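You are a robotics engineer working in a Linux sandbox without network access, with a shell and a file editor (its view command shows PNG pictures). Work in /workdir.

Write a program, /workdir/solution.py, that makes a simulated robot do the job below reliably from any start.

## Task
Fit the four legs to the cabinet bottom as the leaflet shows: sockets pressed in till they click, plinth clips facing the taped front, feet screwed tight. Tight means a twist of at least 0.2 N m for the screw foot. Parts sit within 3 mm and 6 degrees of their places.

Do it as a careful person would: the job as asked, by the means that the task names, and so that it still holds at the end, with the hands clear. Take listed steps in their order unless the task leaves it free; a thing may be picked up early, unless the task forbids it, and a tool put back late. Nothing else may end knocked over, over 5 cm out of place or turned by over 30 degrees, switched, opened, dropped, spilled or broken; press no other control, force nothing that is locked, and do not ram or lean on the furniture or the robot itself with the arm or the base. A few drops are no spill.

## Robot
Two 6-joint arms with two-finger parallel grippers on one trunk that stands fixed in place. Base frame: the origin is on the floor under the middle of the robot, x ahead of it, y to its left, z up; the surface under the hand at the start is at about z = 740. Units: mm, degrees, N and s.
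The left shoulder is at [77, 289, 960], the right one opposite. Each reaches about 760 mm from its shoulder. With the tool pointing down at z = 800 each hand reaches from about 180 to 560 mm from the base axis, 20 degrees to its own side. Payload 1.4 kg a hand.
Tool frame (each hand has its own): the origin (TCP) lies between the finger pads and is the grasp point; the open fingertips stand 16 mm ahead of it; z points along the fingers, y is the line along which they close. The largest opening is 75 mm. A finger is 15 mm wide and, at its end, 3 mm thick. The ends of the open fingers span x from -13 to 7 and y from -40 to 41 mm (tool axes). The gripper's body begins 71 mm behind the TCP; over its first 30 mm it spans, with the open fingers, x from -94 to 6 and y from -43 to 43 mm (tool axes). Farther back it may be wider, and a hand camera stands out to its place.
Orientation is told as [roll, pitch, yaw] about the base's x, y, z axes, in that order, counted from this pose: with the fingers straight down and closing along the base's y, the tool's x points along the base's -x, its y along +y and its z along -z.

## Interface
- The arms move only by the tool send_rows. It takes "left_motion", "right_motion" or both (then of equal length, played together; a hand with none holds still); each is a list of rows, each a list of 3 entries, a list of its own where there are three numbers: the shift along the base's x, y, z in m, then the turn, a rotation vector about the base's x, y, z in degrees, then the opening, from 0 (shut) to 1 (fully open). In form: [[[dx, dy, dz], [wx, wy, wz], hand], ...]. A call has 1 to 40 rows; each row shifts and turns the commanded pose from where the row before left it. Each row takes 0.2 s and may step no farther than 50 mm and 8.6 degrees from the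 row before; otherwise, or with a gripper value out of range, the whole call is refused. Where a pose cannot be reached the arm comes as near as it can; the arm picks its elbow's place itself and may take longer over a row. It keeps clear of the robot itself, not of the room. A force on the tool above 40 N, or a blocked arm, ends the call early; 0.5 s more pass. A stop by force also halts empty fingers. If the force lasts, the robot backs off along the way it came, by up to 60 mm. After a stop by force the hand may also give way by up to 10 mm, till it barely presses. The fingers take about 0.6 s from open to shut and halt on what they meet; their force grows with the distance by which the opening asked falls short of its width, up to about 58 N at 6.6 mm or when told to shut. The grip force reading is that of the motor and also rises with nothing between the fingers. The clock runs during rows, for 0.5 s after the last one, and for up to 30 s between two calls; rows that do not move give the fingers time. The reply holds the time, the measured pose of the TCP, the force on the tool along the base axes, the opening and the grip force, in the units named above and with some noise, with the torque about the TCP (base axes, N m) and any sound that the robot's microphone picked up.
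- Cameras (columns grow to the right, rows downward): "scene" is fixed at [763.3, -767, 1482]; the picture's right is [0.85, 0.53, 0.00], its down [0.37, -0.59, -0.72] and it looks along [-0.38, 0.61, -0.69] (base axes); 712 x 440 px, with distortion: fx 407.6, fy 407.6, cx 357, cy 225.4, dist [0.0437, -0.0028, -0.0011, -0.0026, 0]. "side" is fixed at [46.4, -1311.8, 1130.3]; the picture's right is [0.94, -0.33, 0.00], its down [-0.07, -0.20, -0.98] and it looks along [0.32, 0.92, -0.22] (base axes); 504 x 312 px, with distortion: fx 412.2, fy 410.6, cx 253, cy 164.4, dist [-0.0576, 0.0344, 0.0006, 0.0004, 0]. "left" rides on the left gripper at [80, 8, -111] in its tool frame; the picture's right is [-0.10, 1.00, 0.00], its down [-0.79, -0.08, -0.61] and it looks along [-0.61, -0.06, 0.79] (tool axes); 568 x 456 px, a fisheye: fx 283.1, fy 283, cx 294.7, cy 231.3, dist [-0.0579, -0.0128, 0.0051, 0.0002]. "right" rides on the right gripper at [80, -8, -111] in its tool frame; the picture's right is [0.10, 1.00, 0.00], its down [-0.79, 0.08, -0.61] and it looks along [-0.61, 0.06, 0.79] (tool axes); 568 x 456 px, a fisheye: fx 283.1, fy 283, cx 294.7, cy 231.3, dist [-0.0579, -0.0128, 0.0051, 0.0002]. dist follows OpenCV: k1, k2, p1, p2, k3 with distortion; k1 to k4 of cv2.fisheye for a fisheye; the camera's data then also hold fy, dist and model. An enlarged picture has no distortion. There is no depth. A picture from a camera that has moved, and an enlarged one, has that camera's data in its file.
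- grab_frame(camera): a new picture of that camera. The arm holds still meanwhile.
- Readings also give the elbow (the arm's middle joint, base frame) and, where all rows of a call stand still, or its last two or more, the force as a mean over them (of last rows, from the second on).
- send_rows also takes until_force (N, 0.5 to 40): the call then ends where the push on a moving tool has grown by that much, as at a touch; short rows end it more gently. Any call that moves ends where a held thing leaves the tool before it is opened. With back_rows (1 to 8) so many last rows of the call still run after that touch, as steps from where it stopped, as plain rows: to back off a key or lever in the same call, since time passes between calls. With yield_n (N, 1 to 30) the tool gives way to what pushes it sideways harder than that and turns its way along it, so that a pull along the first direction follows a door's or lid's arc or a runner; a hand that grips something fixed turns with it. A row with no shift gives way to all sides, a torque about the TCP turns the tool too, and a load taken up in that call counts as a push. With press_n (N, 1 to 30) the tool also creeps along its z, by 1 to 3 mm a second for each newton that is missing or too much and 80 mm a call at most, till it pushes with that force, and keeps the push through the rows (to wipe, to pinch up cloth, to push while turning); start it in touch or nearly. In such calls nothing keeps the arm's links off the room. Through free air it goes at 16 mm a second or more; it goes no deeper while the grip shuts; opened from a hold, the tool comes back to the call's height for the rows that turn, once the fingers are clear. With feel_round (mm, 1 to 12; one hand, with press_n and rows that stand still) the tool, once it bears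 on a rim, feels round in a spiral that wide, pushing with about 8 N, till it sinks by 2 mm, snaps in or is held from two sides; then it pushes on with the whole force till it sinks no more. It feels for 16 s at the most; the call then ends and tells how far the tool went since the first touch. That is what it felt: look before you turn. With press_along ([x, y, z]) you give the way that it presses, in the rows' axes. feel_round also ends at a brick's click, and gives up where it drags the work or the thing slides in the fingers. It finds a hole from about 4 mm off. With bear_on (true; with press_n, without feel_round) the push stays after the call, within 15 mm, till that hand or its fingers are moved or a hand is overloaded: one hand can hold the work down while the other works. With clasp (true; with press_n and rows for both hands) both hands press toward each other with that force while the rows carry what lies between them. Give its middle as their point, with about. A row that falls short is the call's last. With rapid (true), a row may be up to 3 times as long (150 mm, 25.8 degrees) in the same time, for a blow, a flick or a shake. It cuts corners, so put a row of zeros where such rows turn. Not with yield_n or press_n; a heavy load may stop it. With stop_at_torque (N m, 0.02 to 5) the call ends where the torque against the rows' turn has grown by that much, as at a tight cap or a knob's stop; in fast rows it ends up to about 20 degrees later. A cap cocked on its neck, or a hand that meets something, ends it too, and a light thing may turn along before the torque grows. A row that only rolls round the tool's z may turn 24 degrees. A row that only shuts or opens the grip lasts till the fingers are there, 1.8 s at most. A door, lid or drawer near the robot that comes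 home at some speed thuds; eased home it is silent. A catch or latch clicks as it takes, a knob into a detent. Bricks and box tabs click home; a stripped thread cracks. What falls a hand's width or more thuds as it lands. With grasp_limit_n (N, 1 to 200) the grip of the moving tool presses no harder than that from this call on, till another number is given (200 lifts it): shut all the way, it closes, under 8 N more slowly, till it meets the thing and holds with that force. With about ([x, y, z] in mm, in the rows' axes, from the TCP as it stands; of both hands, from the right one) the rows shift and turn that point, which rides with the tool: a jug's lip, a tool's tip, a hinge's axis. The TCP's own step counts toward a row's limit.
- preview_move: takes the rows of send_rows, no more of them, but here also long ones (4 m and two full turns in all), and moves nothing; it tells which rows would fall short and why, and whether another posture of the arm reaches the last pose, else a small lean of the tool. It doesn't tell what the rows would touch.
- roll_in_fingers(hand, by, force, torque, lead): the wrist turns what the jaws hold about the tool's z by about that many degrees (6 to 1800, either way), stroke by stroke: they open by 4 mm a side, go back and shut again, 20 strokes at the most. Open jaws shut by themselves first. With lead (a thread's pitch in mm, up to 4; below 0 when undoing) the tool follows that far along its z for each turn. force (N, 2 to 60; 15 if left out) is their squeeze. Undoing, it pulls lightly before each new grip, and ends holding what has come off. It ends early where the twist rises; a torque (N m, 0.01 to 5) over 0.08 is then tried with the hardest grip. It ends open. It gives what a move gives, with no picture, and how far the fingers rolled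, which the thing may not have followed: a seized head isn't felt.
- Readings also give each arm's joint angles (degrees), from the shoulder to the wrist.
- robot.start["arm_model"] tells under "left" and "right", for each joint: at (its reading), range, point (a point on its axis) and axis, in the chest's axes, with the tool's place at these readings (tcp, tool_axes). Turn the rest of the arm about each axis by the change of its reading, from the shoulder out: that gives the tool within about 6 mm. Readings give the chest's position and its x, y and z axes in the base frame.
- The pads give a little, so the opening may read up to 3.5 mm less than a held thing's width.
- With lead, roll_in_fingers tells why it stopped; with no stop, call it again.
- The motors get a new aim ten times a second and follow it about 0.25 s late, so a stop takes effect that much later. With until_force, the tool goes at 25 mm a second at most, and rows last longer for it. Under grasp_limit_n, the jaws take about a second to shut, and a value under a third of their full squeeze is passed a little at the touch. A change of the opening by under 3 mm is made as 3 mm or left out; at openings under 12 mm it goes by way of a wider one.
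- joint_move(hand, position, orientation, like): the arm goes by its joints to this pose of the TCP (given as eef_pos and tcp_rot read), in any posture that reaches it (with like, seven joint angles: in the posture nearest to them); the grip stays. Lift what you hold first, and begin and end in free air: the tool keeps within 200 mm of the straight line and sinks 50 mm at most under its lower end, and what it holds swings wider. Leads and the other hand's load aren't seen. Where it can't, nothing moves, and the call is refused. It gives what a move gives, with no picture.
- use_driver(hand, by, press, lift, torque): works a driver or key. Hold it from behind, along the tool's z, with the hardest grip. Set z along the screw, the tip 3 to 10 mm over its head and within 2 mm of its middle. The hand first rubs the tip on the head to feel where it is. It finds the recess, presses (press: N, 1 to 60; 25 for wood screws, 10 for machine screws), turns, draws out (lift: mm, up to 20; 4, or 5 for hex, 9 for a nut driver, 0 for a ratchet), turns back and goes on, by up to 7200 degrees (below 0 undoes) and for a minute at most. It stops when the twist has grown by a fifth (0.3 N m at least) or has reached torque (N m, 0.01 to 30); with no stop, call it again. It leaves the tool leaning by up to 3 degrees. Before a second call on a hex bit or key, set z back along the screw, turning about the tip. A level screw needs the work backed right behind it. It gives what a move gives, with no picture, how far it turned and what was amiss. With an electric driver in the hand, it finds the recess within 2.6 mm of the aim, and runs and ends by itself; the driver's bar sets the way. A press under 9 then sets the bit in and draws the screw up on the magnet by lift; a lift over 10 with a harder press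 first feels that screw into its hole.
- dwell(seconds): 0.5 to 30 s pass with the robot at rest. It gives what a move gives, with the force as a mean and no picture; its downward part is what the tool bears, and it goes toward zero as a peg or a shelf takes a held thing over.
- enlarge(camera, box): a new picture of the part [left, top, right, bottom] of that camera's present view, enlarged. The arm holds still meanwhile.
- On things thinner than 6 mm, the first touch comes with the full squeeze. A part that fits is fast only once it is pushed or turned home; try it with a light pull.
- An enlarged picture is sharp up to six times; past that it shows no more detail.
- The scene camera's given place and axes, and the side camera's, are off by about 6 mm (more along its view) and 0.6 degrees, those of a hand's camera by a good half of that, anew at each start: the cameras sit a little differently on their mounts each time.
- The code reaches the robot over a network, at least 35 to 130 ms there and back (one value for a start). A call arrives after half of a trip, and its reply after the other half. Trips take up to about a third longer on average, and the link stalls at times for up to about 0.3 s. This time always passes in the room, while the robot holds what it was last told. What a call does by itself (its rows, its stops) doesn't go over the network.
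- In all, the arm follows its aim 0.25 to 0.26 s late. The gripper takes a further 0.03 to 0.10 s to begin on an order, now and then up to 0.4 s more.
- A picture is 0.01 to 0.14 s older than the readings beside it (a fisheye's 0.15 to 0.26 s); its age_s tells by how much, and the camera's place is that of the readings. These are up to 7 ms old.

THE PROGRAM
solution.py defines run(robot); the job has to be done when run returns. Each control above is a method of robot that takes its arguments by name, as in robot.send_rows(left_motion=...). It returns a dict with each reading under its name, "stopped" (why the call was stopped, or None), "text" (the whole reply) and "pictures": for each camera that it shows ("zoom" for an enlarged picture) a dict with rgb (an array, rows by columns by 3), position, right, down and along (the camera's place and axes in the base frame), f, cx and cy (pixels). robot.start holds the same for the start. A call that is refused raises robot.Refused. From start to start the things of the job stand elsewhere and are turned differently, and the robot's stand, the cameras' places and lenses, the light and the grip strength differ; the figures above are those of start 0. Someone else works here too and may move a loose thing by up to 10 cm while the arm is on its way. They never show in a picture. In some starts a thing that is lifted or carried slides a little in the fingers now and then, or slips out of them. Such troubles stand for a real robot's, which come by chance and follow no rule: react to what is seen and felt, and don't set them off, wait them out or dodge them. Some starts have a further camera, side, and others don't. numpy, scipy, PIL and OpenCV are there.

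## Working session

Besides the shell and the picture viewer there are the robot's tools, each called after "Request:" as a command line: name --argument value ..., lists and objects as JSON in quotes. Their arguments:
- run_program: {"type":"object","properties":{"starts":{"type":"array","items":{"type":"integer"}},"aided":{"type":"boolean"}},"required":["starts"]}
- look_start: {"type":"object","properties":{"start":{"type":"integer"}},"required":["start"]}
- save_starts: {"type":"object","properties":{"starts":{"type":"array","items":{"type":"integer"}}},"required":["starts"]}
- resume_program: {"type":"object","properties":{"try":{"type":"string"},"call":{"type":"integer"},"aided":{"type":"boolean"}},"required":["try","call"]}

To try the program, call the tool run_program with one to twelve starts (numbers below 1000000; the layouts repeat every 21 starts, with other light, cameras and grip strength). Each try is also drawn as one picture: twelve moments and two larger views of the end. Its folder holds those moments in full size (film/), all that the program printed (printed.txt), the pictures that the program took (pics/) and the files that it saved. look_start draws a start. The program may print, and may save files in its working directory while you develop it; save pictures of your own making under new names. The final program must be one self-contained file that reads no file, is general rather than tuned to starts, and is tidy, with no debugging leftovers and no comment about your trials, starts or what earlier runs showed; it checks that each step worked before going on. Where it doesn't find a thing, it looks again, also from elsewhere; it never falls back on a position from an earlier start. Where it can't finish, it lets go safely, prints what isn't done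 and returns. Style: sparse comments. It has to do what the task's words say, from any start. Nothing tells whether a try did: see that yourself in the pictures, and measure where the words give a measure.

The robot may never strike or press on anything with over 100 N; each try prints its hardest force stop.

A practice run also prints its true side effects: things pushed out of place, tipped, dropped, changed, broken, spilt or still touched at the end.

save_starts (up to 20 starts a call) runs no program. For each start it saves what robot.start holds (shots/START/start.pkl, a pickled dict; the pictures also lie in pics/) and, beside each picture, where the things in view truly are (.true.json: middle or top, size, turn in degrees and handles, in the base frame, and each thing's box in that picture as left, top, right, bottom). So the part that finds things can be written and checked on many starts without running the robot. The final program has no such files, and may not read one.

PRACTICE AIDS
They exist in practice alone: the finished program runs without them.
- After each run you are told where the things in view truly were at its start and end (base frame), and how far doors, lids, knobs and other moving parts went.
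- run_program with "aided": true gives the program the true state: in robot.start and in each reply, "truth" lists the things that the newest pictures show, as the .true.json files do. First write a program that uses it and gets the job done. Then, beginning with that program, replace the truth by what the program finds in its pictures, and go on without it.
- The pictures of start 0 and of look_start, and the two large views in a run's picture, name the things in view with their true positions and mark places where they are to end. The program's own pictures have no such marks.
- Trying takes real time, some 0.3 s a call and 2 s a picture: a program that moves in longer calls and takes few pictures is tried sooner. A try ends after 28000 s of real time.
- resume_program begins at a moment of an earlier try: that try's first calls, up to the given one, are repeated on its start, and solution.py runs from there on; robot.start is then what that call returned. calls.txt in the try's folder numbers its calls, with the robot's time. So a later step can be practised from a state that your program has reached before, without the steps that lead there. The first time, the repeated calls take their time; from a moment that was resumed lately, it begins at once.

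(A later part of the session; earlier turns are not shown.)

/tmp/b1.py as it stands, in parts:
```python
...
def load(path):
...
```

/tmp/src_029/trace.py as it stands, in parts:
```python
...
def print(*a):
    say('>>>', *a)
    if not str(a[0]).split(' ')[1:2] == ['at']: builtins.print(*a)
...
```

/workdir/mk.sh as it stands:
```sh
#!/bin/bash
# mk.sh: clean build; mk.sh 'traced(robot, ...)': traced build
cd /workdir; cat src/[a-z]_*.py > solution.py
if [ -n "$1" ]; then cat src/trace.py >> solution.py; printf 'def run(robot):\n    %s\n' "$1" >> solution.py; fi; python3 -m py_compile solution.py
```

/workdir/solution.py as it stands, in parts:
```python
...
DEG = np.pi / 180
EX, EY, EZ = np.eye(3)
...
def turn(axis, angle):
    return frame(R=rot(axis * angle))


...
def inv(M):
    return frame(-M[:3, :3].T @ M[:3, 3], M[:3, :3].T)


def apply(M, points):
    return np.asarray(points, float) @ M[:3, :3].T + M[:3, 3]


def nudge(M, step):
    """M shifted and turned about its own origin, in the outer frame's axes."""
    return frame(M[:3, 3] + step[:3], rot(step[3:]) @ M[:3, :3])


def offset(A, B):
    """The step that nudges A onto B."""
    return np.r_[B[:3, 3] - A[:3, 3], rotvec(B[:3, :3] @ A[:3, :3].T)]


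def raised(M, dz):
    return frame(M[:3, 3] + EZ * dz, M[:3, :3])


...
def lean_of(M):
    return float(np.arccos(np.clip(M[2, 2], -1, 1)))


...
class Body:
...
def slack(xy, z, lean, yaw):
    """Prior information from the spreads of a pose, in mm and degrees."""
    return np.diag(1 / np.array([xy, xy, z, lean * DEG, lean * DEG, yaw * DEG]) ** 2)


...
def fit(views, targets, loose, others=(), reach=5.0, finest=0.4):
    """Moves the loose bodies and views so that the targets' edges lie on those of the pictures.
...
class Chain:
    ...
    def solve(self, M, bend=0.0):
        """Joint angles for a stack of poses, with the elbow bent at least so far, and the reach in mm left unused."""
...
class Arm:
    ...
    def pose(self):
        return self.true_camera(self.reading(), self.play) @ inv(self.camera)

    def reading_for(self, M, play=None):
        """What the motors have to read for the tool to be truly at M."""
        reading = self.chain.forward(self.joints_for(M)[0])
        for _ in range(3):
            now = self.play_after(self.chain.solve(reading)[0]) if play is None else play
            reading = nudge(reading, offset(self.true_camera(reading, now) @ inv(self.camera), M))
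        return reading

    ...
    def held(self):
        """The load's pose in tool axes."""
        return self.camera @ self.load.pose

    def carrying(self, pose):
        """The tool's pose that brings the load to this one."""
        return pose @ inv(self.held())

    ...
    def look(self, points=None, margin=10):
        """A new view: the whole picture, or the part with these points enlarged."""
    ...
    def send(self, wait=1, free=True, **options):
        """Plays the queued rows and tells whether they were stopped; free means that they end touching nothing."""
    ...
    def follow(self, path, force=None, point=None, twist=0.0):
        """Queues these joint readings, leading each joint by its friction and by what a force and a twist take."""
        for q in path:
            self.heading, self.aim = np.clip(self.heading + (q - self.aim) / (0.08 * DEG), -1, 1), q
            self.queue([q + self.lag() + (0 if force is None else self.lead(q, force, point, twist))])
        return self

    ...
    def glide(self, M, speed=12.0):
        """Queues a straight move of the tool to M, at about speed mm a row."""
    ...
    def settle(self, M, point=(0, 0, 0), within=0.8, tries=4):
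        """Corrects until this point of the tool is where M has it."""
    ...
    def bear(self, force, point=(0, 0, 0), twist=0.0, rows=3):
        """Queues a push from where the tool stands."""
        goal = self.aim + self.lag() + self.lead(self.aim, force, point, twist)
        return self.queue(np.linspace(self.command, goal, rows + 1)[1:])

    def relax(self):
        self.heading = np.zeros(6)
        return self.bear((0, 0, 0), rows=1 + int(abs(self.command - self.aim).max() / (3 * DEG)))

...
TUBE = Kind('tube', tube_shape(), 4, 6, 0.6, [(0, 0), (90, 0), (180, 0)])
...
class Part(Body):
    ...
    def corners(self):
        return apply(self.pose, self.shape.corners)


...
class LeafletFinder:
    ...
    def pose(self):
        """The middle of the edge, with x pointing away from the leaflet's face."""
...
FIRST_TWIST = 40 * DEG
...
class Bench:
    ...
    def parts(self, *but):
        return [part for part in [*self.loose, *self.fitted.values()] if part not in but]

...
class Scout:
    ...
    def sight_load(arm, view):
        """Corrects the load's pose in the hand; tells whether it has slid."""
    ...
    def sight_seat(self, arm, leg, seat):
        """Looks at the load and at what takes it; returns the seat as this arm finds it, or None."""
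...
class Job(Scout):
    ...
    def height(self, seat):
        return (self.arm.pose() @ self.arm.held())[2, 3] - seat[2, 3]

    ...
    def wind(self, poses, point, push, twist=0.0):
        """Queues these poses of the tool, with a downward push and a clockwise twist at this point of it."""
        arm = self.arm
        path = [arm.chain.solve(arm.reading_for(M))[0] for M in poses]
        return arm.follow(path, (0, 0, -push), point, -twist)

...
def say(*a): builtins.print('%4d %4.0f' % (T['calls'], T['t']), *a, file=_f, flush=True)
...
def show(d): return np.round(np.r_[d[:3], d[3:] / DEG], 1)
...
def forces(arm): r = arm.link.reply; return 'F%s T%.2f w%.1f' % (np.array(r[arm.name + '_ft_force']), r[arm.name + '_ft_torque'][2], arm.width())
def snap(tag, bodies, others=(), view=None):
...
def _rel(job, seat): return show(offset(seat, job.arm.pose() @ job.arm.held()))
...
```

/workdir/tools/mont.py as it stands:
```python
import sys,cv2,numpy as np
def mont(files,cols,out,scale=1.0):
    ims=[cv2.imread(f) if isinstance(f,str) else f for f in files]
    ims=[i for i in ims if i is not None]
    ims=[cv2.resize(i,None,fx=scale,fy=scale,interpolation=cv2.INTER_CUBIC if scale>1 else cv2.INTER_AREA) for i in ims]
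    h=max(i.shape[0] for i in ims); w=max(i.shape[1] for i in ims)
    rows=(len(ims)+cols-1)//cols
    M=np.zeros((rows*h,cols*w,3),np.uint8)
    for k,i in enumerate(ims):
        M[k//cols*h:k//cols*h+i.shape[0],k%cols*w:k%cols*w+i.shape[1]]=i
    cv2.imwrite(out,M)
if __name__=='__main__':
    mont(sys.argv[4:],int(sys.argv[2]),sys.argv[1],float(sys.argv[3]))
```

View /workdir/runs/029_start20/film.png

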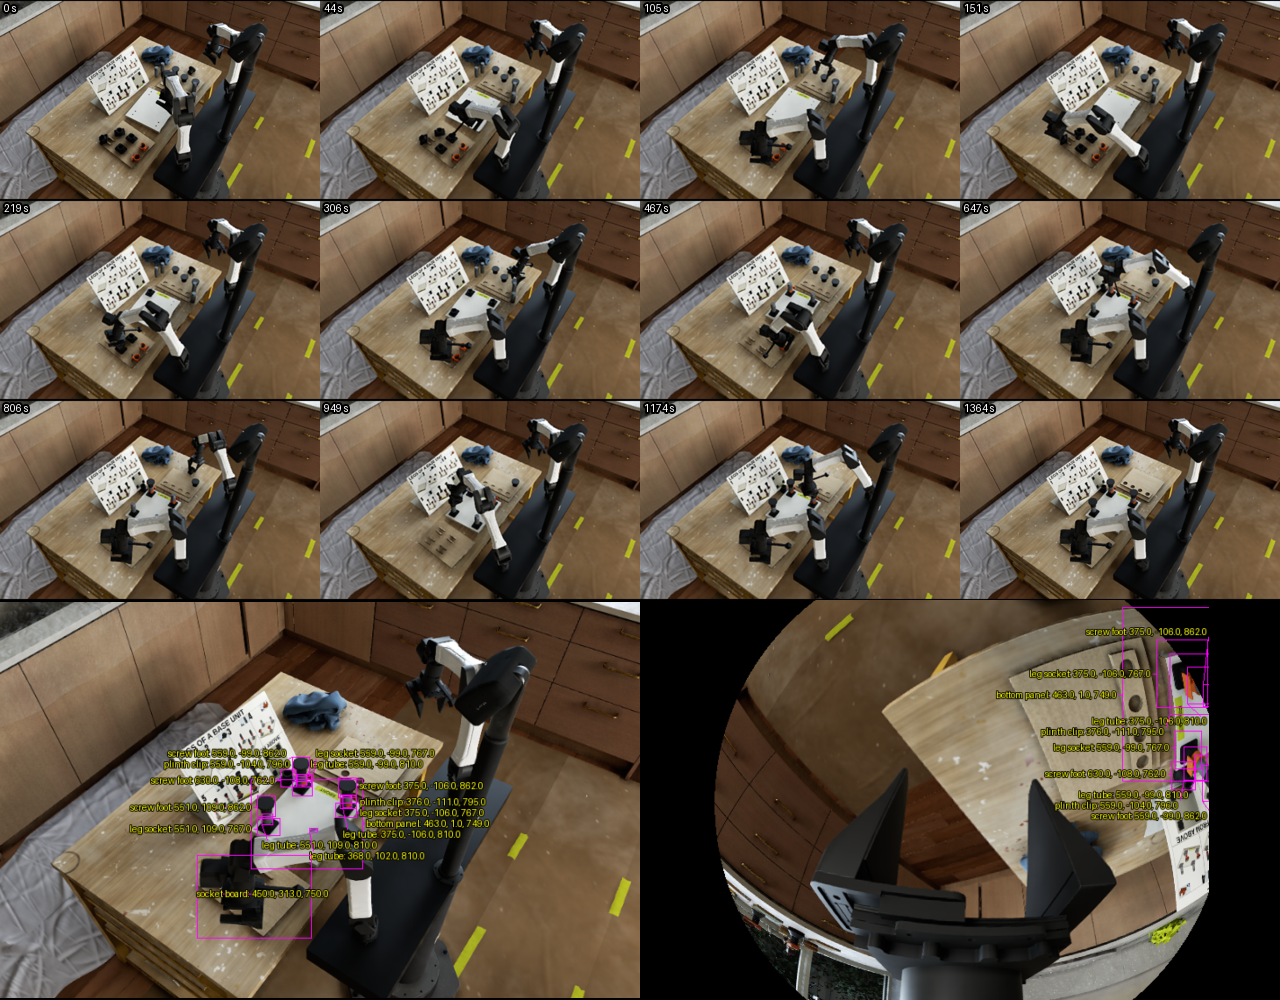

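```bash
cd /workdir && awk '/== foot \(92, -104\)/{p=1} /== foot \(-92, -104\)/{p=0} p' runs/029_start20/dev.txt | grep -v '   turn' | cut -c1-230 | head -90; ls runs/029_start20/s02[6-9]* runs/029_start20/s03[0-2]* runs/029_start20/s03[7-9]*; cat /tmp/st.py
```

```text
 262  510 == foot (92, -104) real 1368
 262  510  choose (523.6 -384.0 747.5 y8.6 l0.5) r(521 -384 787 h-6 t35 r-0 room137) w57 cpu 0.5
 264  516  loose [-1.9  0.9  2.1  0.1 -0.2  0.3] 0.86 
 264  516  choose (521.7 -383.1 749.6 y9.0 l0.3) r(519 -383 789 h-6 t35 r-0 room136) w57 cpu 0.2
 265  518  reach True [-0.9  1.3 -3.2 -0.1  0.5 -0.2]
 266  520  squeeze True F[-0.2  0.1  0.7] T-0.04 w56.3
 267  521  dest (True, True, '(546.2 -91.9 840.0 y47.5 l0.0)', 'r(543 -94 876 h32 t35 r0 room67)') cpu 0.0
 269  525  load False [-0.5  0.7  0.2 -0.3 -0.6  0.5] 0.90 
 269  525  seat [-0.2  1.1  0.6  0.   0.   0. ] 0.87 [-0.2  1.3  0.6  0.1  0.  -0.1]
 276  534  sink True [-1.   1.2 20.9 -0.4 -0.1  0.3] -> [ 1.9  2.3 16.8  0.7 -0.4 -0.3] calls 2 F[0.9 0.  5.1] T-0.01 w56.3
 278  538  release (94.2 -104.0 98.4 y4.7 l0.6) F[-2.1 -1.4  5.9] T0.08 w56.2
 280  541  fitted False [ 0.   0.  16.8  0.   0.   0. ] 0.16 
 282  545 panel [-0.1  1.2  0.   0.   0.   0.1] 0.95
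 285  554  fitted False [ 0.   0.  16.8  0.   0.   0. ] 0.24 
 288  564  fitted False [ 0.   0.  16.8  0.   0.   0. ] 0.21 
 290  568  fitted False [ 0.   0.  16.8  0.   0.   0. ] 0.18 
 290  568 >>> foot at (92, -104): it is not on its leg.
 304  595 survey (0, 15) f(422 -347 l1) f(425 -457 l75) f(330 -354 l1) f(620 -102 l162)
 304  595  choose (421.5 -347.2 747.6 y5.1 l0.7) r(420 -348 787 h20 t29 r0 room95) w57 cpu 0.5
 306  600  loose [-0.5  0.4  2.2 -0.4 -0.3 -1.2] 0.91 
 306  600  choose (421.0 -346.8 749.8 y4.0 l0.4) r(419 -348 789 h19 t30 r-0 room94) w57 cpu 0.1
 308  603  reach True [-1.  -0.7 -1.5  0.1 -0.1 -0.1]
 309  604  squeeze True F[-1.7  0.3  0.9] T0.03 w56.5
 310  606  dest (True, True, '(546.3 -90.4 840.0 y17.6 l0.0)', 'r(544 -92 878 h33 t30 r0 room45)') cpu 0.0
 312  610  load False [-0.1  0.5 -0.2  0.4 -0.1  0.6] 0.88 
 312  610  seat [ 0.  -1.1  0.8  0.   0.   0. ] 0.84 [ 0.2 -1.   0.8  0.1 -0.1 -0.2]
 314  613  sink True [-0.2  0.1 21.  -0.2  0.1 -0.2] -> [-0.4  0.2 15.6 -0.2  0.3  0. ] calls 1 F[0.5 1.2 3.1] T-0.03 w56.5
 316  616  release (90.3 -104.6 96.5 y-24.1 l0.9) F[-2.4 -0.9  6.6] T0.06 w56.5
 318  619  fitted True [-0.5  0.1 16.  -0.1  0.6  0.4] 0.88 
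 318  619  stroke r(546 -92 879 h88 t50 r0 room23) span 125
 320  624  fitted True [-0.2 -1.5 15.7 -0.1  0.2 -5.3] 0.82 
 324  629  reach True [-0.2 -0.5  0.6 -0.2 -0.3 -0.1]
 325  631  squeeze True F[-0.6 -0.3  0.7] T0.01 w56.5
 327  642  squeeze True F[-0.2  0.   0.7] T0.00 w56.6
 329  654  squeeze True F[1.9 0.8 1.8] T0.02 w56.3
 331  666  squeeze True F[0.9 0.  1.1] T0.02 w56.0
 333  678  squeeze True F[-1.9 -0.3 -1.1] T-0.03 w55.5
 335  690  squeeze True F[ 0.7  0.8 -0.6] T0.00 w55.2
 337  702  squeeze True F[-0.5  0.3  0.1] T-0.02 w55.8
 339  714  squeeze True F[-0.5  0.5  1.3] T-0.06 w56.2
 341  725  squeeze True F[2.  0.1 0.5] T-0.01 w56.5
 343  737  squeeze True F[-1.   0.5  0.7] T0.01 w56.6
 347  751  squeeze True F[0.7 0.2 0. ] T-0.01 w56.3
 359  773  squeeze True F[5.9 0.5 1.3] T-0.02 w55.8
 372  790  release None F[ 2.4 -0.7  4.4] T0.64 w55.9
 373  795  tight True 0.0
 374  795  fitted True [-1.4 -1.1  0.7 -0.3 -0.1  3.2] 0.83 
 374  795 == foot (92, 104) real 2358
 374  795  choose (425.7 -435.6 757.5 y-92.0 l75.5) r(425 -472 769 h-91 t-15 r-0 room47) w57 cpu 0.4
 376  801  loose [-1.   1.1  2.6 -0.4 -0.8  0.3] 0.92 
 376  801  choose (424.8 -434.4 760.0 y-91.1 l75.1) r(424 -471 771 h-91 t-15 r-0 room48) w57 cpu 0.1
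 378  804  reach True [-1.8  1.5 -0.6  0.3  0.5  0.1]
 379  806  squeeze True F[ 1.5 -1.5  0.1] T0.05 w55.1
 380  807  dest (True, True, '(536.9 117.4 840.0 y62.6 l0.0)', 'r(537 117 876 h63 t60 r-0 room52)') cpu 0.0
 382  814  load True [ 0.8  0.4  7.2 -0.2 -6.3  0.1] 0.84 
 382  814 >>> foot at (92, 104): it lies differently in the fingers.
 382  814  dest (True, True, '(536.9 117.4 840.0 y62.6 l0.0)', 'r(536 116 881 h63 t54 r-0 room31)') cpu 0.0
 384  815  load False [0.1 0.1 0.3 0.  0.5 0. ] 0.82 
 384  815  seat [-0.6 -1.  -0.6  0.   0.   0. ] 0.88 [-1.1 -0.7 -0.6  0.1  0.3 -0.3]
 389  822  sink True [-0.4 -0.3 21.6  0.  -0.   0. ] -> [-0.3  0.2 16.6  0.  -0.2  0. ] calls 1 F[1.2 0.  2.9] T0.02 w55.1
 391  825  release (89.3 103.3 95.1 y20.2 l1.1) F[-1.1 -2.4  5.9] T0.09 w55.1
 393  829  fitted True [-0.6 -2.  16.3 -0.1  0.1  0.5] 0.88 
 393  829  stroke l(535 116 879 h48 t45 r0 room18) span 130
 396  837  fitted True [-0.2 -0.8 16.2 -0.2  0.1  0.1] 0.88 
 400  843  reach False [ 2.3 -1.4  7.  -0.7 -1.2 -0.2]
 400  843  release None F[ 0.3 -1.2 -0.9] T0.02 w75.0
 401  846  tight False 16.0
 401  846 >>> foot at (92, 104): the foot does not turn with the fingers.
 402  846  fitted True [-0.3 -1.7 16.3 -0.3  0.2  0.2] 0.89 
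 402  846  stroke l(535 116 879 h48 t45 r0 room18) span 130
 404  847  fitted True [-0.3 -2.  16.  -0.3  0.2  0.5] 0.89 
 407  852  reach True [ 0.5 -3.  -1.8  0.4  0.5 -0.3]
 408  854  squeeze True F[-0.8  0.9  0.6] T0.00 w56.2
 410  865  squeeze True F[ 2.6 -2.4  1.4] T0.02 w55.1
 412  876  squeeze True F[ 1.2 -0.7  1.5] T-0.05 w56.0
 414  889  squeeze True F[ 3.6 -2.6  0.9] T-0.02 w56.6
 416  901  squeeze True F[ 1.2 -1.4  2.1] T-0.01 w56.1
 418  913  squeeze True F[-0.1  0.4  0.6] T-0.01 w55.1
 420  925  squeeze True F[ 1.  -0.6  0.2] T-0.01 w56.1
 422  937  squeeze True F[ 1.8 -0.7  0.9] T0.02 w56.6
 424  949  squeeze True F[ 2.3 -1.3  1.9] T-0.01 w55.7
 426  962  squeeze True F[-0.9  0.2  0.5] T-0.03 w55.5
 431  978  squeeze True F[ 1.8 -0.5  1.4] T-0.01 w56.4
 451 1010  squeeze True F[-0.4  0.3  1.1] T0.02 w56.6
 456 1016  release None F[ 0.3 -2.1  4.3] T0.69 w56.6
 457 1020  tight True 0.1
 458 1020  fitted True [-0.8 -1.4  1.1 -0.2 -0.   5.1] 0.87 
runs/029_start20/s0262_fitted.jpg
runs/029_start20/s0264_loose.jpg
runs/029_start20/s0269_load.jpg
runs/029_start20/s0280_fitted.jpg
runs/029_start20/s0282_panel.jpg
runs/029_start20/s0285_fitted.jpg
runs/029_start20/s0288_fitted.jpg
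runs/029_start20/s0290_fitted.jpg
runs/029_start20/s0306_loose.jpg
runs/029_start20/s0312_load.jpg
runs/029_start20/s0318_fitted.jpg
runs/029_start20/s0320_fitted.jpg
runs/029_start20/s0374_fitted.jpg
runs/029_start20/s0376_loose.jpg
runs/029_start20/s0382_load.jpg
runs/029_start20/s0384_load.jpg
runs/029_start20/s0393_fitted.jpg
runs/029_start20/s0396_fitted.jpg
import re,glob,sys,numpy as np
rows=[]
for d in sorted(glob.glob('runs/02[2-9]_start*')+glob.glob('runs/03*_start*')):
    try: L=open(d+'/dev.txt').read().split('\n')
    except: continue
    kind=None;yaw=None
    num=lambda s:[float(x) for x in re.findall(r'-?\d+\.?\d*',s)]
    for i,l in enumerate(L):
        if 'calibrated' in l and 'y' in l:
            m=re.search(r'y(-?[\d.]+)',l); yaw=float(m[1])*np.pi/180
        if '== ' in l: kind=l.split('== ')[1].split()[0]; leg=num(l.split('(')[1].split(')')[0])
        if kind=='foot' and ' sink ' in l:
            seat=[x for x in L[:i] if ' seat ' in x][-1]
            s=num(seat.split('seat')[1]); k=num(l.split('sink')[1])
            nxt=L[i+1]
            if 'release (' not in nxt or len(s)<13: print(d,l,nxt); continue
            r=num(nxt.split('release')[1])
            c,sn=np.cos(yaw),np.sin(yaw); v=np.array(r[:2])-leg; b=np.array([c*v[0]-sn*v[1],sn*v[0]+c*v[1]])-s[:2]
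            f=[x for x in L[i+1:] if ' fitted ' in x][0]; ff=num(f.split('fitted')[1])
            rows.append((d[5:],l.split()[0],k[8],k[12],k[15],r[2]-82-s[2],np.hypot(*k[6:8]),np.hypot(*b),np.hypot(*(b-k[6:8])),np.hypot(s[10],s[11]),'True' in f,ff[2],np.hypot(ff[0]-s[0],ff[1]-s[1]),np.hypot(ff[3],ff[4])))
print(len(rows))
A=np.array([r[2:] for r in rows],float)
np.set_printoptions(precision=1,suppress=True,linewidth=200)
print('h_sink calls Fz h_twist lat_sink lat_twist moved seatlean ok hseen latseen leanseen')
for p in (0,2,10,50,90,98,100): print(p,np.percentile(A,p,axis=0))
for r in rows:
    if r[5]>16.1 or r[7]>2.6 or not r[10] or r[13]>2 or r[3]>1: print(r[0],r[1],np.array(r[2:],float))
```

```bash
cd /workdir && cat src/e_find.py
```

```text
# ---------------------------------------------------------------- finding the parts

class Kind:
    """A sort of part: its shape, how many turns about z look alike (0: all), and the ways it can rest.

    From one of its slants it sinks into a rest that is nearer to upright.
    """

    def __init__(self, name, shape, count, fold, sure, rests, slants=()):
        self.name, self.shape, self.count, self.fold, self.sure = name, shape, count, fold, sure
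        self.rests, self.slants = ([self.resting(rot(EY * pitch * DEG) @ rot(EZ * spin * DEG)) for pitch, spin in each]
                                   for each in (rests, slants))
        self.filling = shape.filling(4)
        self.hull = Shape()
        self.hull.solid(shape.corners)
        self.hull.done()

    def resting(self, R):
        corners = self.shape.corners @ R.T
        return frame((*-(R @ self.shape.centre)[:2], -corners[:, 2].min()), R)

    def yaws(self, rest, step):
        if abs(rest[2, 2]) < 0.99 or self.fold == 1:
            return np.arange(0, 360, step) * DEG
        return np.arange(0, 180, step) * DEG if self.fold == 2 else [0.0]


SOCKET = Kind('socket', socket_shape(), 4, 2, 0.78, [(0, 0), (23.3, 0), (180, 0), (104.5, 0), (112, 90)],
              [(50, 0), (50, 90)])
TUBE = Kind('tube', tube_shape(), 4, 6, 0.6, [(0, 0), (90, 0), (180, 0)])
CLIP = Kind('clip', clip_shape(), 2, 1, 0.66, [(0, 0), (90, 90), (90, -90), (90, 0)])
FOOT = Kind('foot', foot_shape(), 4, 0, 0.7, [(0, 0), (73.8, 0), (180, 0)], [(92, 0)])
KINDS = (SOCKET, TUBE, CLIP, FOOT)


class Part(Body):
    def __init__(self, kind, pose):
        super().__init__(kind.shape, pose)
        self.kind, self.home = kind, False

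    def middle(self):
        return apply(self.pose, self.shape.centre)

    def corners(self):
        return apply(self.pose, self.shape.corners)


def open_pixels(view):
    """Where the picture shows the scene, rather than the hand or the lens's rim."""
    mask = cv2.erode(np.uint8(view.rgb.max(2) > 5), np.ones((3, 3)))
    rows, columns = np.indices(mask.shape)
    mask[np.hypot(columns - view.centre[0], rows - view.centre[1]) < 0.9 * view.focal[0]] = 1
    for body in view.riders:
        for piece in body.shape.pieces:
            points = np.linspace(piece[:, None], piece[None], 5).reshape(-1, 3)
            outline = cv2.convexHull(np.int32(view.pixels(apply(body.pose, points))))
            cv2.fillConvexPoly(mask, outline, 0)
            cv2.polylines(mask, [outline], True, 0, 5)
    return mask


class Carving:
    """How much each cell above a stretch of table shows in the colour of a part, in all views that have it."""

    CELL = 5.0
    COLOURS = ('black', 'grey', 'orange')

    def __init__(self, views, low, high):
        self.origin = np.array([*low, TABLE_Z + 3])
        axes = [np.arange(a, b, self.CELL, dtype=np.float32) for a, b in zip(self.origin, (*high, TABLE_Z + 125))]
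        grid = np.stack(np.meshgrid(*axes, indexing='ij'), -1)
        sums = np.zeros((*grid.shape[:3], 5), np.float32)
        for view in views:
            uv, seen = view.project(grid.reshape(len(grid), -1, 3))
            layers = np.stack([view.likeness(view.rgb, colour) for colour in self.COLOURS], -1)
            layers = np.dstack([layers, layers.max(2)]).astype(np.float32)
            weight = seen * view.colours(uv, np.float32(open_pixels(view)))
            sums += np.dstack([view.colours(uv, layers) * weight[..., None], weight]).reshape(sums.shape)
        solid = ramp(sums[..., 3] / (sums[..., 4] + 0.15), 0.55, 0.88) * ramp(sums[..., 4], 1.2, 2)
        self.cells = {colour: solid * ramp(sums[..., i] / (sums[..., 3] + 1e-3), 0.3, 0.65)
                      for i, colour in enumerate(self.COLOURS)}

    def guesses(self, kind):
        """Places where a part of this kind may lie, as (score, poses to try there)."""
        cells = self.cells[kind.shape.colour]
        padded = np.pad(cells, ((14, 14), (14, 14), (0, 8)))
        spots = np.argwhere(cv2.blur(cells[:, :, :9].sum(2), (5, 5))[::2, ::2] > 1) * 2
        around = np.stack(np.meshgrid(*[np.arange(-12, 13) * 6.0] * 2, np.arange(3, 110, 6.0)), -1).reshape(-1, 3)
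        heights = (TABLE_Z, BOARD_Z, PANEL_Z)

        def mean(points, M):
            steps = np.rint((apply(M, points) - self.origin * EZ) / self.CELL + (14, 14, 0)).astype(int).clip(0)
            index = np.ravel_multi_index(steps.T, padded.shape) + (spots @ np.array(padded.strides[:2]) // 4)[:, None]
            return padded.ravel()[index].mean(1)

        tables = []
        for rest in kind.rests:
            gap = kind.hull.distance(apply(inv(rest), around))
            inner, outer = apply(rest, kind.filling), around[(gap > 5) & (gap < 12)]
            inner, outer = inner[::len(inner) // 150 + 1], outer[::len(outer) // 150 + 1]
            poses = [[level(0, 0, z, yaw) for z in heights] for yaw in kind.yaws(rest, 20)]
            tables.append(np.array([[mean(inner, M) - 0.6 * mean(outer, M) for M in row] for row in poses]))
        places, left = [], np.max([table.max((0, 1)) for table in tables], 0)
        while len(left) and left.max() > 0.3 and len(places) < kind.count + 6:
            near, options = np.linalg.norm(spots - spots[left.argmax()], axis=1) * self.CELL, []
            for rest, table in zip(kind.rests, tables):
                table, yaws = table * (near < 16), np.array(kind.yaws(rest, 20))
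                for rank in range(4):
                    i, j, k = np.unravel_index(table.argmax(), table.shape)
                    if table[i, j, k] > left.max() - 0.15:
                        pose = level(*(self.origin[:2] + spots[k] * self.CELL), heights[j], yaws[i]) @ rest
                        options.append((table[i, j, k] + 0.1 * (rest is kind.rests[0]) - 0.03 * rank, pose))
                    table[abs(wrap(yaws - yaws[i])) < 50 * DEG] = 0
            places.append((left.max(), [pose for _, pose in sorted(options, key=lambda option: -option[0])]))
            left[near < 35] = 0
        return places


def look_alikes(kind, pose):
    """Poses that a rough sighting can't tell from this one."""
    if kind is TUBE:
        ends = [np.eye(4), frame((0, 0, 96), rot(EX * np.pi))]
        return [pose @ end @ turn(EZ, spin * DEG) for end in ends for spin in (0, 20, 40)]
    if kind is SOCKET and abs(pose[2, 2]) > 0.5:
        return [pose @ turn(EZ, spin * DEG) for spin in (0, 60, 120)]
    return [pose]


def nearest_views(views, point, count=3):
    marks = point + np.r_[circle(30, 0, 4), [(0, 0, 0), (0, 0, 25)]]

    def worth(view):
        seen, away = view.project(marks)[1] & ~view.hidden(marks, ()), view.pose[:3, 3] - point
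        return seen.mean() ** 2 * (0.5 + unit(away)[2]) / norm(away)

    return sorted(views, key=worth)[-count:]


def best_fit(views, kind, poses, others, reach, enough=1.0):
    """Fits a part from each of these poses in turn, till one shows well enough; returns the best as (share, part)."""
    kept, results = [view.pose for view in views], []
    for pose in poses:
        part = Part(kind, pose)
        if reach > 4:
            fit(views, [part], {part: slack(reach, 6, 5, 25)}, others, reach, 2)
        loose = {view: slack(1, 1, 0.15, 0.15) for view in views if len(views) > 1}
        fit(views, [part], {part: slack_along(part.pose[:3, :3], (4, 4, 4), (5, 5, 12)), **loose}, others, 3, 0.6)
        results.append((*rate(views, part, others), part))
        for view, old in zip(views, kept):
            view.pose = old
        if results[-1][0] > enough:
            break
    share, _, part = max(results, key=lambda result: result[1])
    return share, part


def overlap(a, b):
    return (b.kind.hull.distance(apply(inv(b.pose) @ a.pose, a.kind.filling)) < 0).mean() > 0.15


def find_parts(views, low, high, wanted, known, others):
    """Parts on a stretch of table beside the known ones; wanted tells how many of each kind at most."""
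    carving, found = Carving(views, low, high), []
    places = [(score, kind, poses) for kind in wanted if wanted[kind] > 0 for score, poses in carving.guesses(kind)]
    places.sort(key=lambda place: -place[0])

    def lacking(kind):
        return sum(part.kind is kind for part in found) < wanted[kind]

    def take(part, near):
        share, part = best_fit(near, part.kind, look_alikes(part.kind, part.pose), others + known + found, 3)
        if (lacking(part.kind) and share > 0.5 and TABLE_Z - 8 < part.corners()[:, 2].min() < PANEL_Z + 14
                and not any(overlap(part, other) for other in known + found)):
            found.append(part)

    for tries in (2, 12):
        doubtful = []
        for score, kind, poses in places:
            middle = Part(kind, poses[0]).middle()
            if lacking(kind) and not any(norm(middle - part.middle()) < 32 for part in known + found):
                near, starts = nearest_views(views, middle), poses[:tries if score > 0.5 else 1]
                share, part = best_fit(near, kind, starts, others + known + found, 10, kind.sure)
                if share > kind.sure:
                    take(part, near)
                elif share > 0.4:
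                    doubtful.append((share, part, near))
    for _, part, near in sorted(doubtful, key=lambda sighting: -sighting[0]):
        take(part, near)
    return found


class LeafletFinder:
    """Finds the lower edge of the leaflet, which stands beyond the panel, in the views that it is shown."""

    CELL = 4.0
    AHEAD, ASIDE = np.arange(100, 440, CELL), np.arange(-480, 480, CELL)

    def __init__(self, panel):
        self.facing = level(*panel.pose[:2, 3], TABLE_Z, wrap(yaw_of(panel.pose), np.pi / 2))
        self.grid = apply(self.facing, np.stack(np.broadcast_arrays(self.AHEAD, self.ASIDE[:, None], 0), -1))
        self.white = self.seen = 0

    def add(self, view):
        white = plan_view(view, 'white', self.grid)
        self.white, self.seen = self.white + np.nan_to_num(white), self.seen + np.isfinite(white)

    def nearest_pose(self):
        return self.facing @ level(175, 0, 0)

    def pose(self):
        """The middle of the edge, with x pointing away from the leaflet's face."""
        white = np.float32(self.white / (self.seen + 0.5))
        patch = np.stack(np.meshgrid(*[np.arange(-62, 63) * self.CELL] * 2), -1)
        best = (-np.inf, None)
        for yaw in np.arange(-36, 37, 1.5) * DEG:
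            x, y = np.moveaxis(patch @ rot(EZ * yaw)[:2, :2], -1, 0)
            strip = (abs(x) < 16) * np.where((x > 0) & (abs(y) < 210), 1, -1.0 * (abs(y) < 240))
            score = cv2.filter2D(white, -1, np.float32(strip), borderType=cv2.BORDER_CONSTANT) * (self.AHEAD > 165)
            row, column = np.unravel_index(score.argmax(), score.shape)
            if score[row, column] > best[0]:
                best = (score[row, column], self.facing @ level(self.AHEAD[column], self.ASIDE[row], 0, yaw))
        return best[1]
```

```bash
cd /workdir && python3 /tmp/st.py | tail -50; python3 tools/mont.py /tmp/m.png 3 0.7 runs/029_start20/s0269_load.jpg runs/029_start20/s0280_fitted.jpg runs/029_start20/s0282_panel.jpg runs/029_start20/s0312_load.jpg runs/029_start20/s0318_fitted.jpg runs/029_start20/s0285_fitted.jpg
python3 - <<'E'
import pickle
L=pickle.load(open('/workdir/runs/029_start20/log.pkl','rb'))
for c,n,k,r in L:
    if 268<=c<=280 or 312<=c<=317: print(c,n,len(k.get('right_motion',[])),r.get('t'),r.get('right_eef_pos'),r.get('right_tcp_rot'),r.get('right_ft_force'),r.get('right_ft_torque'),r.get('right_gripper_width'),r.get('heard'))
E
```

```text
268 send_rows 14 524.8 [554.3, -103.1, 911.7] [1.0, -33.1, 29.2] [-2.1, 0.0, -0.2] [0.02, -0.03, -0.01] 56.3 None
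269 enlarge 0 None None None None None None None
270 send_rows 4 526.5 [555.6, -98.9, 897.7] [0.6, -32.9, 29.8] [-0.2, 0.0, -0.1] [0.05, 0.02, 0.0] 56.3 None
271 send_rows 3 527.6 [557.8, -100.1, 898.1] [0.0, -33.2, 29.9] [-0.3, -0.8, -0.6] [0.03, 0.06, -0.01] 56.3 None
272 send_rows 3 528.8 [556.9, -100.0, 898.0] [-0.2, -33.2, 30.2] [10.3, 3.4, -0.3] [-0.04, 0.12, 0.1] 56.3 None
273 send_rows 3 529.9 [555.6, -97.6, 896.8] [-0.2, -33.1, 30.5] [2.5, -0.1, -0.2] [0.0, 0.06, 0.02] 56.3 None
274 send_rows 3 531.1 [556.3, -99.8, 897.1] [-0.2, -33.0, 30.3] [1.0, 0.9, -0.9] [0.03, 0.0, 0.0] 56.3 None
275 send_rows 5 532.6 [560.3, -98.5, 893.9] [0.5, -34.0, 29.5] [-0.7, 0.7, 2.2] [-0.05, 0.06, -0.02] 56.3 None
276 send_rows 4 534.0 [559.0, -99.0, 892.9] [0.8, -33.8, 29.1] [0.9, 0.0, 5.1] [-0.06, 0.07, -0.01] 56.3 None
277 send_rows 4 535.4 [558.8, -100.4, 892.0] [0.9, -33.8, 28.9] [5.5, 3.0, 9.7] [-0.11, 0.03, -0.06] 56.2 None
278 send_rows 8 537.5 [559.1, -98.5, 893.2] [-0.2, -34.4, -10.1] [-2.1, -1.4, 5.9] [-0.05, -0.02, 0.08] 56.2 None
279 send_rows 12 540.7 [562.6, -100.6, 943.1] [-0.3, -35.0, -10.3] [1.8, 1.4, 0.3] [0.0, -0.02, -0.04] 75.0 None
280 enlarge 0 None None None None None None None
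312 enlarge 0 None None None None None None None
313 send_rows 3 611.1 [557.0, -99.8, 899.4] [0.6, -28.3, 30.2] [-2.0, -1.1, -0.4] [0.0, -0.01, -0.02] 56.5 None
314 send_rows 5 612.6 [557.7, -101.7, 894.0] [0.7, -28.2, 30.2] [0.5, 1.2, 3.1] [-0.07, 0.13, -0.03] 56.5 None
315 send_rows 4 614.0 [556.6, -102.0, 892.8] [0.8, -27.9, 30.4] [0.4, -0.3, 8.0] [-0.02, 0.0, -0.03] 56.5 None
316 send_rows 8 616.2 [556.4, -97.7, 893.1] [-0.6, -28.6, -8.1] [-2.4, -0.9, 6.6] [0.05, -0.09, 0.06] 56.5 None
317 send_rows 12 619.3 [558.6, -99.9, 947.0] [-0.6, -29.0, -8.0] [-3.4, -1.8, 0.0] [0.03, -0.02, 0.01] 74.5 NoneAttributeError: 'NoneType' object has no attribute 'cos'

The above exception was the direct cause of the following exception:

Traceback (most recent call last):
  File "/tmp/st.py", line 18, in <module>
    c,sn=np.cos(yaw),np.sin(yaw); v=np.array(r[:2])-leg; b=np.array([c*v[0]-sn*v[1],sn*v[0]+c*v[1]])-s[:2]
         ~~~~~~^^^^^
TypeError: loop of ufunc does not support argument 0 of type NoneType which has no callable cos method
```

View /tmp/m.png

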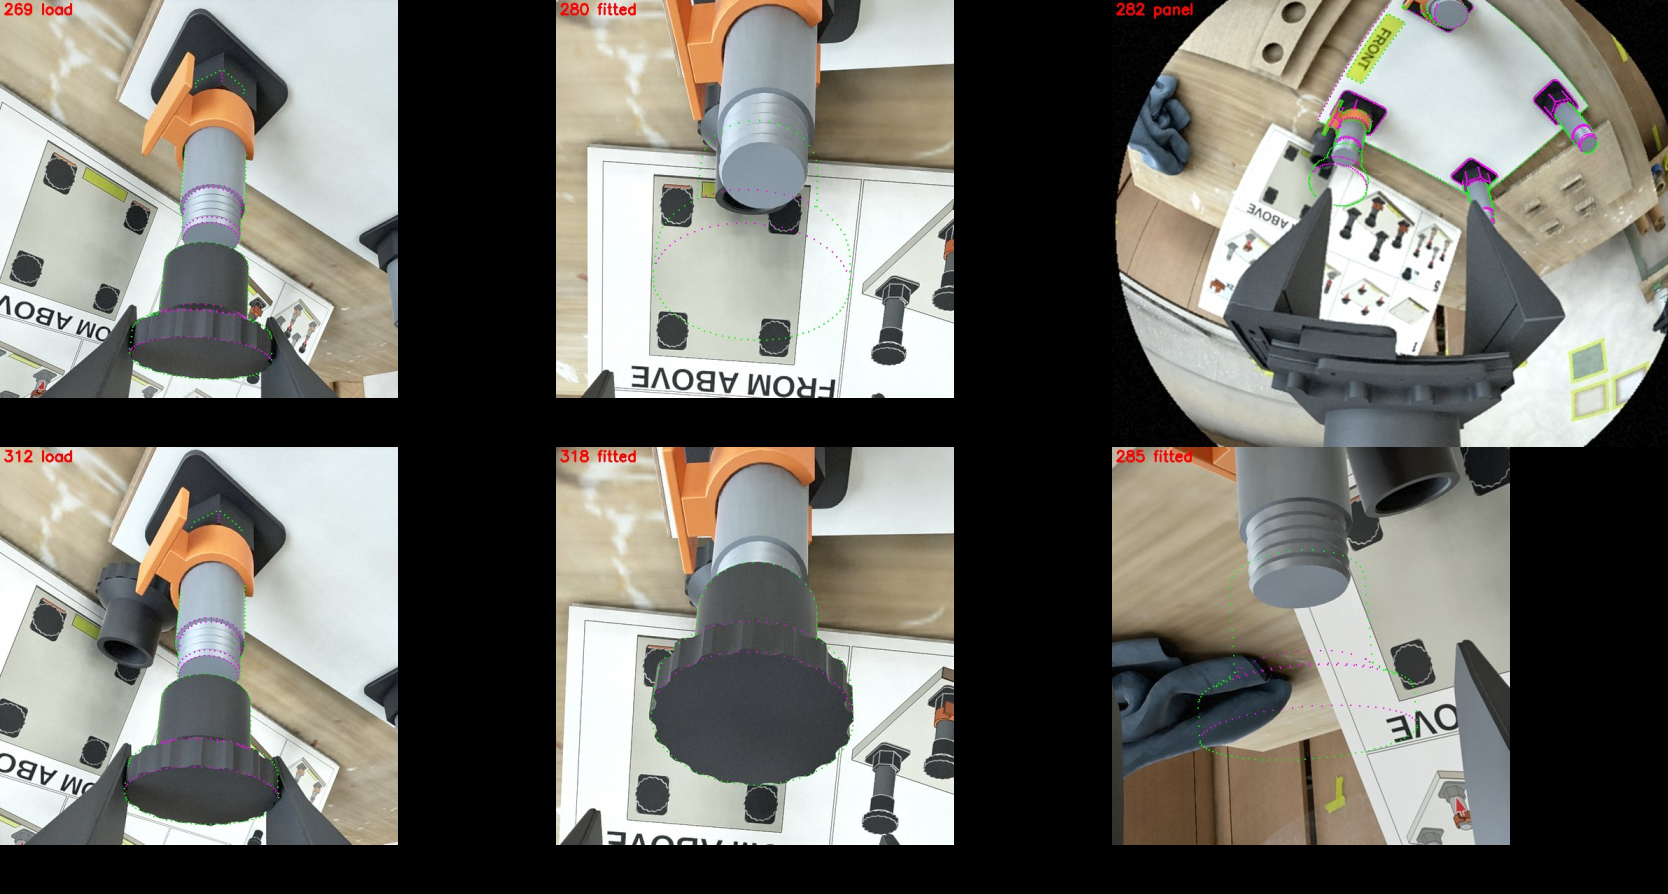

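```bash
cd /workdir; sed -i "s/        if kind=='foot' and ' sink ' in l:/        if kind=='foot' and ' sink ' in l and yaw is not None:/" /tmp/st.py; python3 /tmp/st.py | tail -50
```

```text
192
h_sink calls Fz h_twist lat_sink lat_twist moved seatlean ok hseen latseen leanseen
0 [14.   1.  -0.3 10.7  0.   0.1  0.   0.   0.  15.   0.   0. ]
2 [14.9  1.   1.2 11.5  0.1  0.3  0.1  0.   1.  15.7  0.2  0. ]
10 [15.4  1.   1.9 13.1  0.3  0.5  0.4  0.1  1.  16.1  0.4  0.1]
50 [15.8  1.   3.6 14.5  0.7  1.3  1.   0.2  1.  16.8  0.8  0.4]
90 [16.2  1.   5.5 15.5  1.3  2.2  2.1  0.7  1.  17.4  1.5  0.8]
98 [16.6  1.   7.3 15.9  2.8  2.9  3.7  1.2  1.  17.7  2.   1. ]
100 [16.8  3.   8.7 16.2  3.8  5.1  4.7  1.6  1.  19.9  4.6  1.6]
022_start21 357 [15.3  1.   3.  13.1  1.   3.5  2.7  0.4  1.  16.5  2.5  0.1]
022_start23 325 [15.3  3.   5.6 14.9  3.3  2.4  0.9  0.4  1.  15.9  1.4  0.6]
025_start47 348 [16.2  2.   4.4 16.2  1.3  2.1  0.8  0.2  1.  16.6  1.5  0.4]
026_start53 445 [15.4  1.   2.2 14.1  0.1  2.8  2.7  0.2  1.  17.2  0.4  0.3]
026_start67 459 [16.6  1.   0.8 16.2  0.7  3.5  3.6  1.6  0.  16.6  4.6  0. ]
029_start20 276 [16.8  2.   5.1 15.8  3.   2.6  3.3  0.1  0.  16.8  1.1  0. ]
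029_start65 400 [15.9  1.   2.2 12.7  1.   2.9  2.3  0.4  1.  17.5  0.4  0. ]
029_start68 480 [15.2  1.   1.9 11.2  0.6  5.1  4.6  0.2  1.  16.3  0.7  0.1]
029_start73 267 [15.8  1.   4.3 12.1  0.8  2.8  2.   0.6  1.  17.7  1.7  0.3]
029_start73 404 [16.   1.   7.  15.   1.3  2.9  2.1  0.1  1.  16.8  0.9  0.4]
```

```bash
cd /workdir && sed -n 260,264p runs/029_start20/calls.txt | cut -c1-150; cat > /tmp/exp_pull.py <<'E'

def both(job, leg, tag):
    arm = job.arm; known = job.bench.fitted[TUBE, leg]
    view = arm.look(np.r_[known.corners(), apply(arm.pose() @ arm.held(), arm.load.shape.corners)])
    keepp = arm.load.pose; job.sight_load(arm, view)
    seen = Body(known.shape, known.pose); fit([view], [seen], {seen: slack(3, 6, 2, 1.5)}, job.bench.parts(known), 12)
    F = view.pose @ arm.load.pose
    say('  BOTH', tag, 'tube', show(offset(known.pose, seen.pose)), 'foot-on-tube', np.round(apply(inv(seen.pose), F[:3, 3]) - (0, 0, 78), 1), 'lean %.1f' % (lean_of(inv(seen.pose) @ F) / DEG))
    snap('both', [arm.load, seen]); arm.load.pose = keepp
def exp_insert(self, leg, seat):
    arm = self.arm; found = self.sight_seat(arm, leg, seat); seat0 = found
    for aside in ((3.5, 0), (0, 3.5), (-3.5, 0), (0, 0)):
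        say('ASIDE', aside)
        seat = nudge(seat0, np.r_[aside, 0, 0, 0, 0]); tip = arm.held()[:3, 3]
        above = arm.carrying(raised(seat, 22)); arm.glide(above, 6).send(); arm.settle(above, tip)
        arm.glide(arm.carrying(raised(seat, 10)), 3).send(free=False); say('  down', _rel(self, seat0), forces(arm))
        arm.bear((0, 0, -8), tip).send(free=False); say('  push', _rel(self, seat0), forces(arm))
        start = arm.pose() @ arm.held()
        self.wind([arm.carrying(start @ turn(EZ, -FIRST_TWIST * i / 7)) for i in range(1, 8)], tip, 8).send(free=False); say('  twist', _rel(self, seat0), forces(arm))
        arm.relax().send(2, False); say('  relax', _rel(self, seat0), forces(arm))
        both(self, leg, 'relaxed')
        here = arm.pose(); path = [arm.chain.solve(arm.reading_for(raised(here, dz)))[0] for dz in (4, 8, 12, 16)]
        for q in path:
            arm.follow([q]).send(2, False); say('  pull', _rel(self, seat0), forces(arm))
        both(self, leg, 'pulled')
        if self.height(seat0) < 22:
            arm.glide(here, 4).send(2, False); start = arm.pose() @ arm.held()
            self.wind([arm.carrying(start @ turn(EZ, FIRST_TWIST * i / 7)) for i in range(1, 10)], tip, -2).send(free=False); say('  undone', _rel(self, seat0), forces(arm))
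            arm.relax().glide(raised(arm.pose(), 14), 4).send(2, False); say('  lifted', _rel(self, seat0), forces(arm))
            both(self, leg, 'lifted')
            if self.height(seat0) < 22: break
        arm.glide(arm.carrying(raised(seat0, 38)), 8).send(2)
    raise Enough
Job.insert = exp_insert
E
./mk.sh 'traced(robot, "/workdir/runs/029_start20/state0262.pkl")'; cat /tmp/exp_pull.py >> solution.py; python3 -m py_compile solution.py
```

```text
260 503.7 s send_rows
261 509.6 s send_rows
262 509.6 s enlarge
263 515.8 s send_rows
264 515.8 s enlarge
```

Request:
resume_program --try "029_start20" --call 262

```text
start 20: the program ran to its end; ended at 631 s after 81 calls; force stops 0; side effects: none; picture: runs/030_start20/film.png
truly, at the start (base frame, mm): bottom panel middle [468.0, -2.0, 749.0], turned 4.0 degrees; leg tube middle [315.0, -294.0, 797.0], turned 52.0 degrees; leg tube middle [277.0, -214.0, 788.0], turned 164.0 degrees; leg tube middle [622.0, -343.0, 788.0], turned 26.0 degrees; leg tube middle [634.0, -280.0, 788.0], turned 37.0 degrees; plinth clip middle [335.0, 367.0, 759.0], turned 128.0 degrees; plinth clip middle [345.0, 285.0, 759.0], turned -94.0 degrees; leg socket middle [580.0, 383.0, 767.0], turned 42.0 degrees; leg socket middle [529.0, 286.0, 770.0], turned -42.0 degrees; leg socket middle [446.0, 373.0, 770.0], turned -94.0 degrees; leg socket middle [439.0, 278.0, 770.0], turned -94.0 degrees; screw foot middle [341.0, -360.0, 771.0], turned 0.0 degrees; screw foot middle [436.0, -464.0, 764.0], turned -177.0 degrees; screw foot middle [433.0, -354.0, 771.0], turned 23.0 degrees; screw foot middle [534.0, -391.0, 771.0], turned -90.0 degrees; leg board middle [435.0, -310.0, 749.0], turned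 -90.0 degrees
truly, at the end (base frame, mm): bottom panel middle [463.0, 1.0, 749.0], turned 2.0 degrees; leg tube middle [453.0, -392.0, 769.0], turned 82.0 degrees; leg tube middle [551.0, 109.0, 810.0], turned -118.0 degrees; leg tube middle [376.0, -106.0, 810.0], turned 2.0 degrees; leg tube middle [367.0, 102.0, 810.0], turned 122.0 degrees; plinth clip middle [418.0, -167.0, 761.0], turned 0.0 degrees; plinth clip middle [377.0, -111.0, 796.0], turned 4.0 degrees; leg socket middle [559.0, -99.0, 767.0], turned 2.0 degrees; leg socket middle [367.0, 102.0, 767.0], turned 2.0 degrees; leg socket middle [551.0, 109.0, 767.0], turned -178.0 degrees; leg socket middle [375.0, -106.0, 767.0], turned -178.0 degrees; screw foot middle [341.0, -360.0, 771.0], turned 0.0 degrees; screw foot middle [436.0, -464.0, 764.0], turned -177.0 degrees; screw foot middle [414.0, -359.0, 771.0], turned 19.0 degrees; screw foot middle [520.0, -392.0, 776.0], turned -88.0 degrees; socket board middle [450.0, 313.0, 750.0], turned -94.0 degrees
Not done: foot at (-92, -104), foot at (92, -104), foot at (-92, 104), foot at (92, 104)
```

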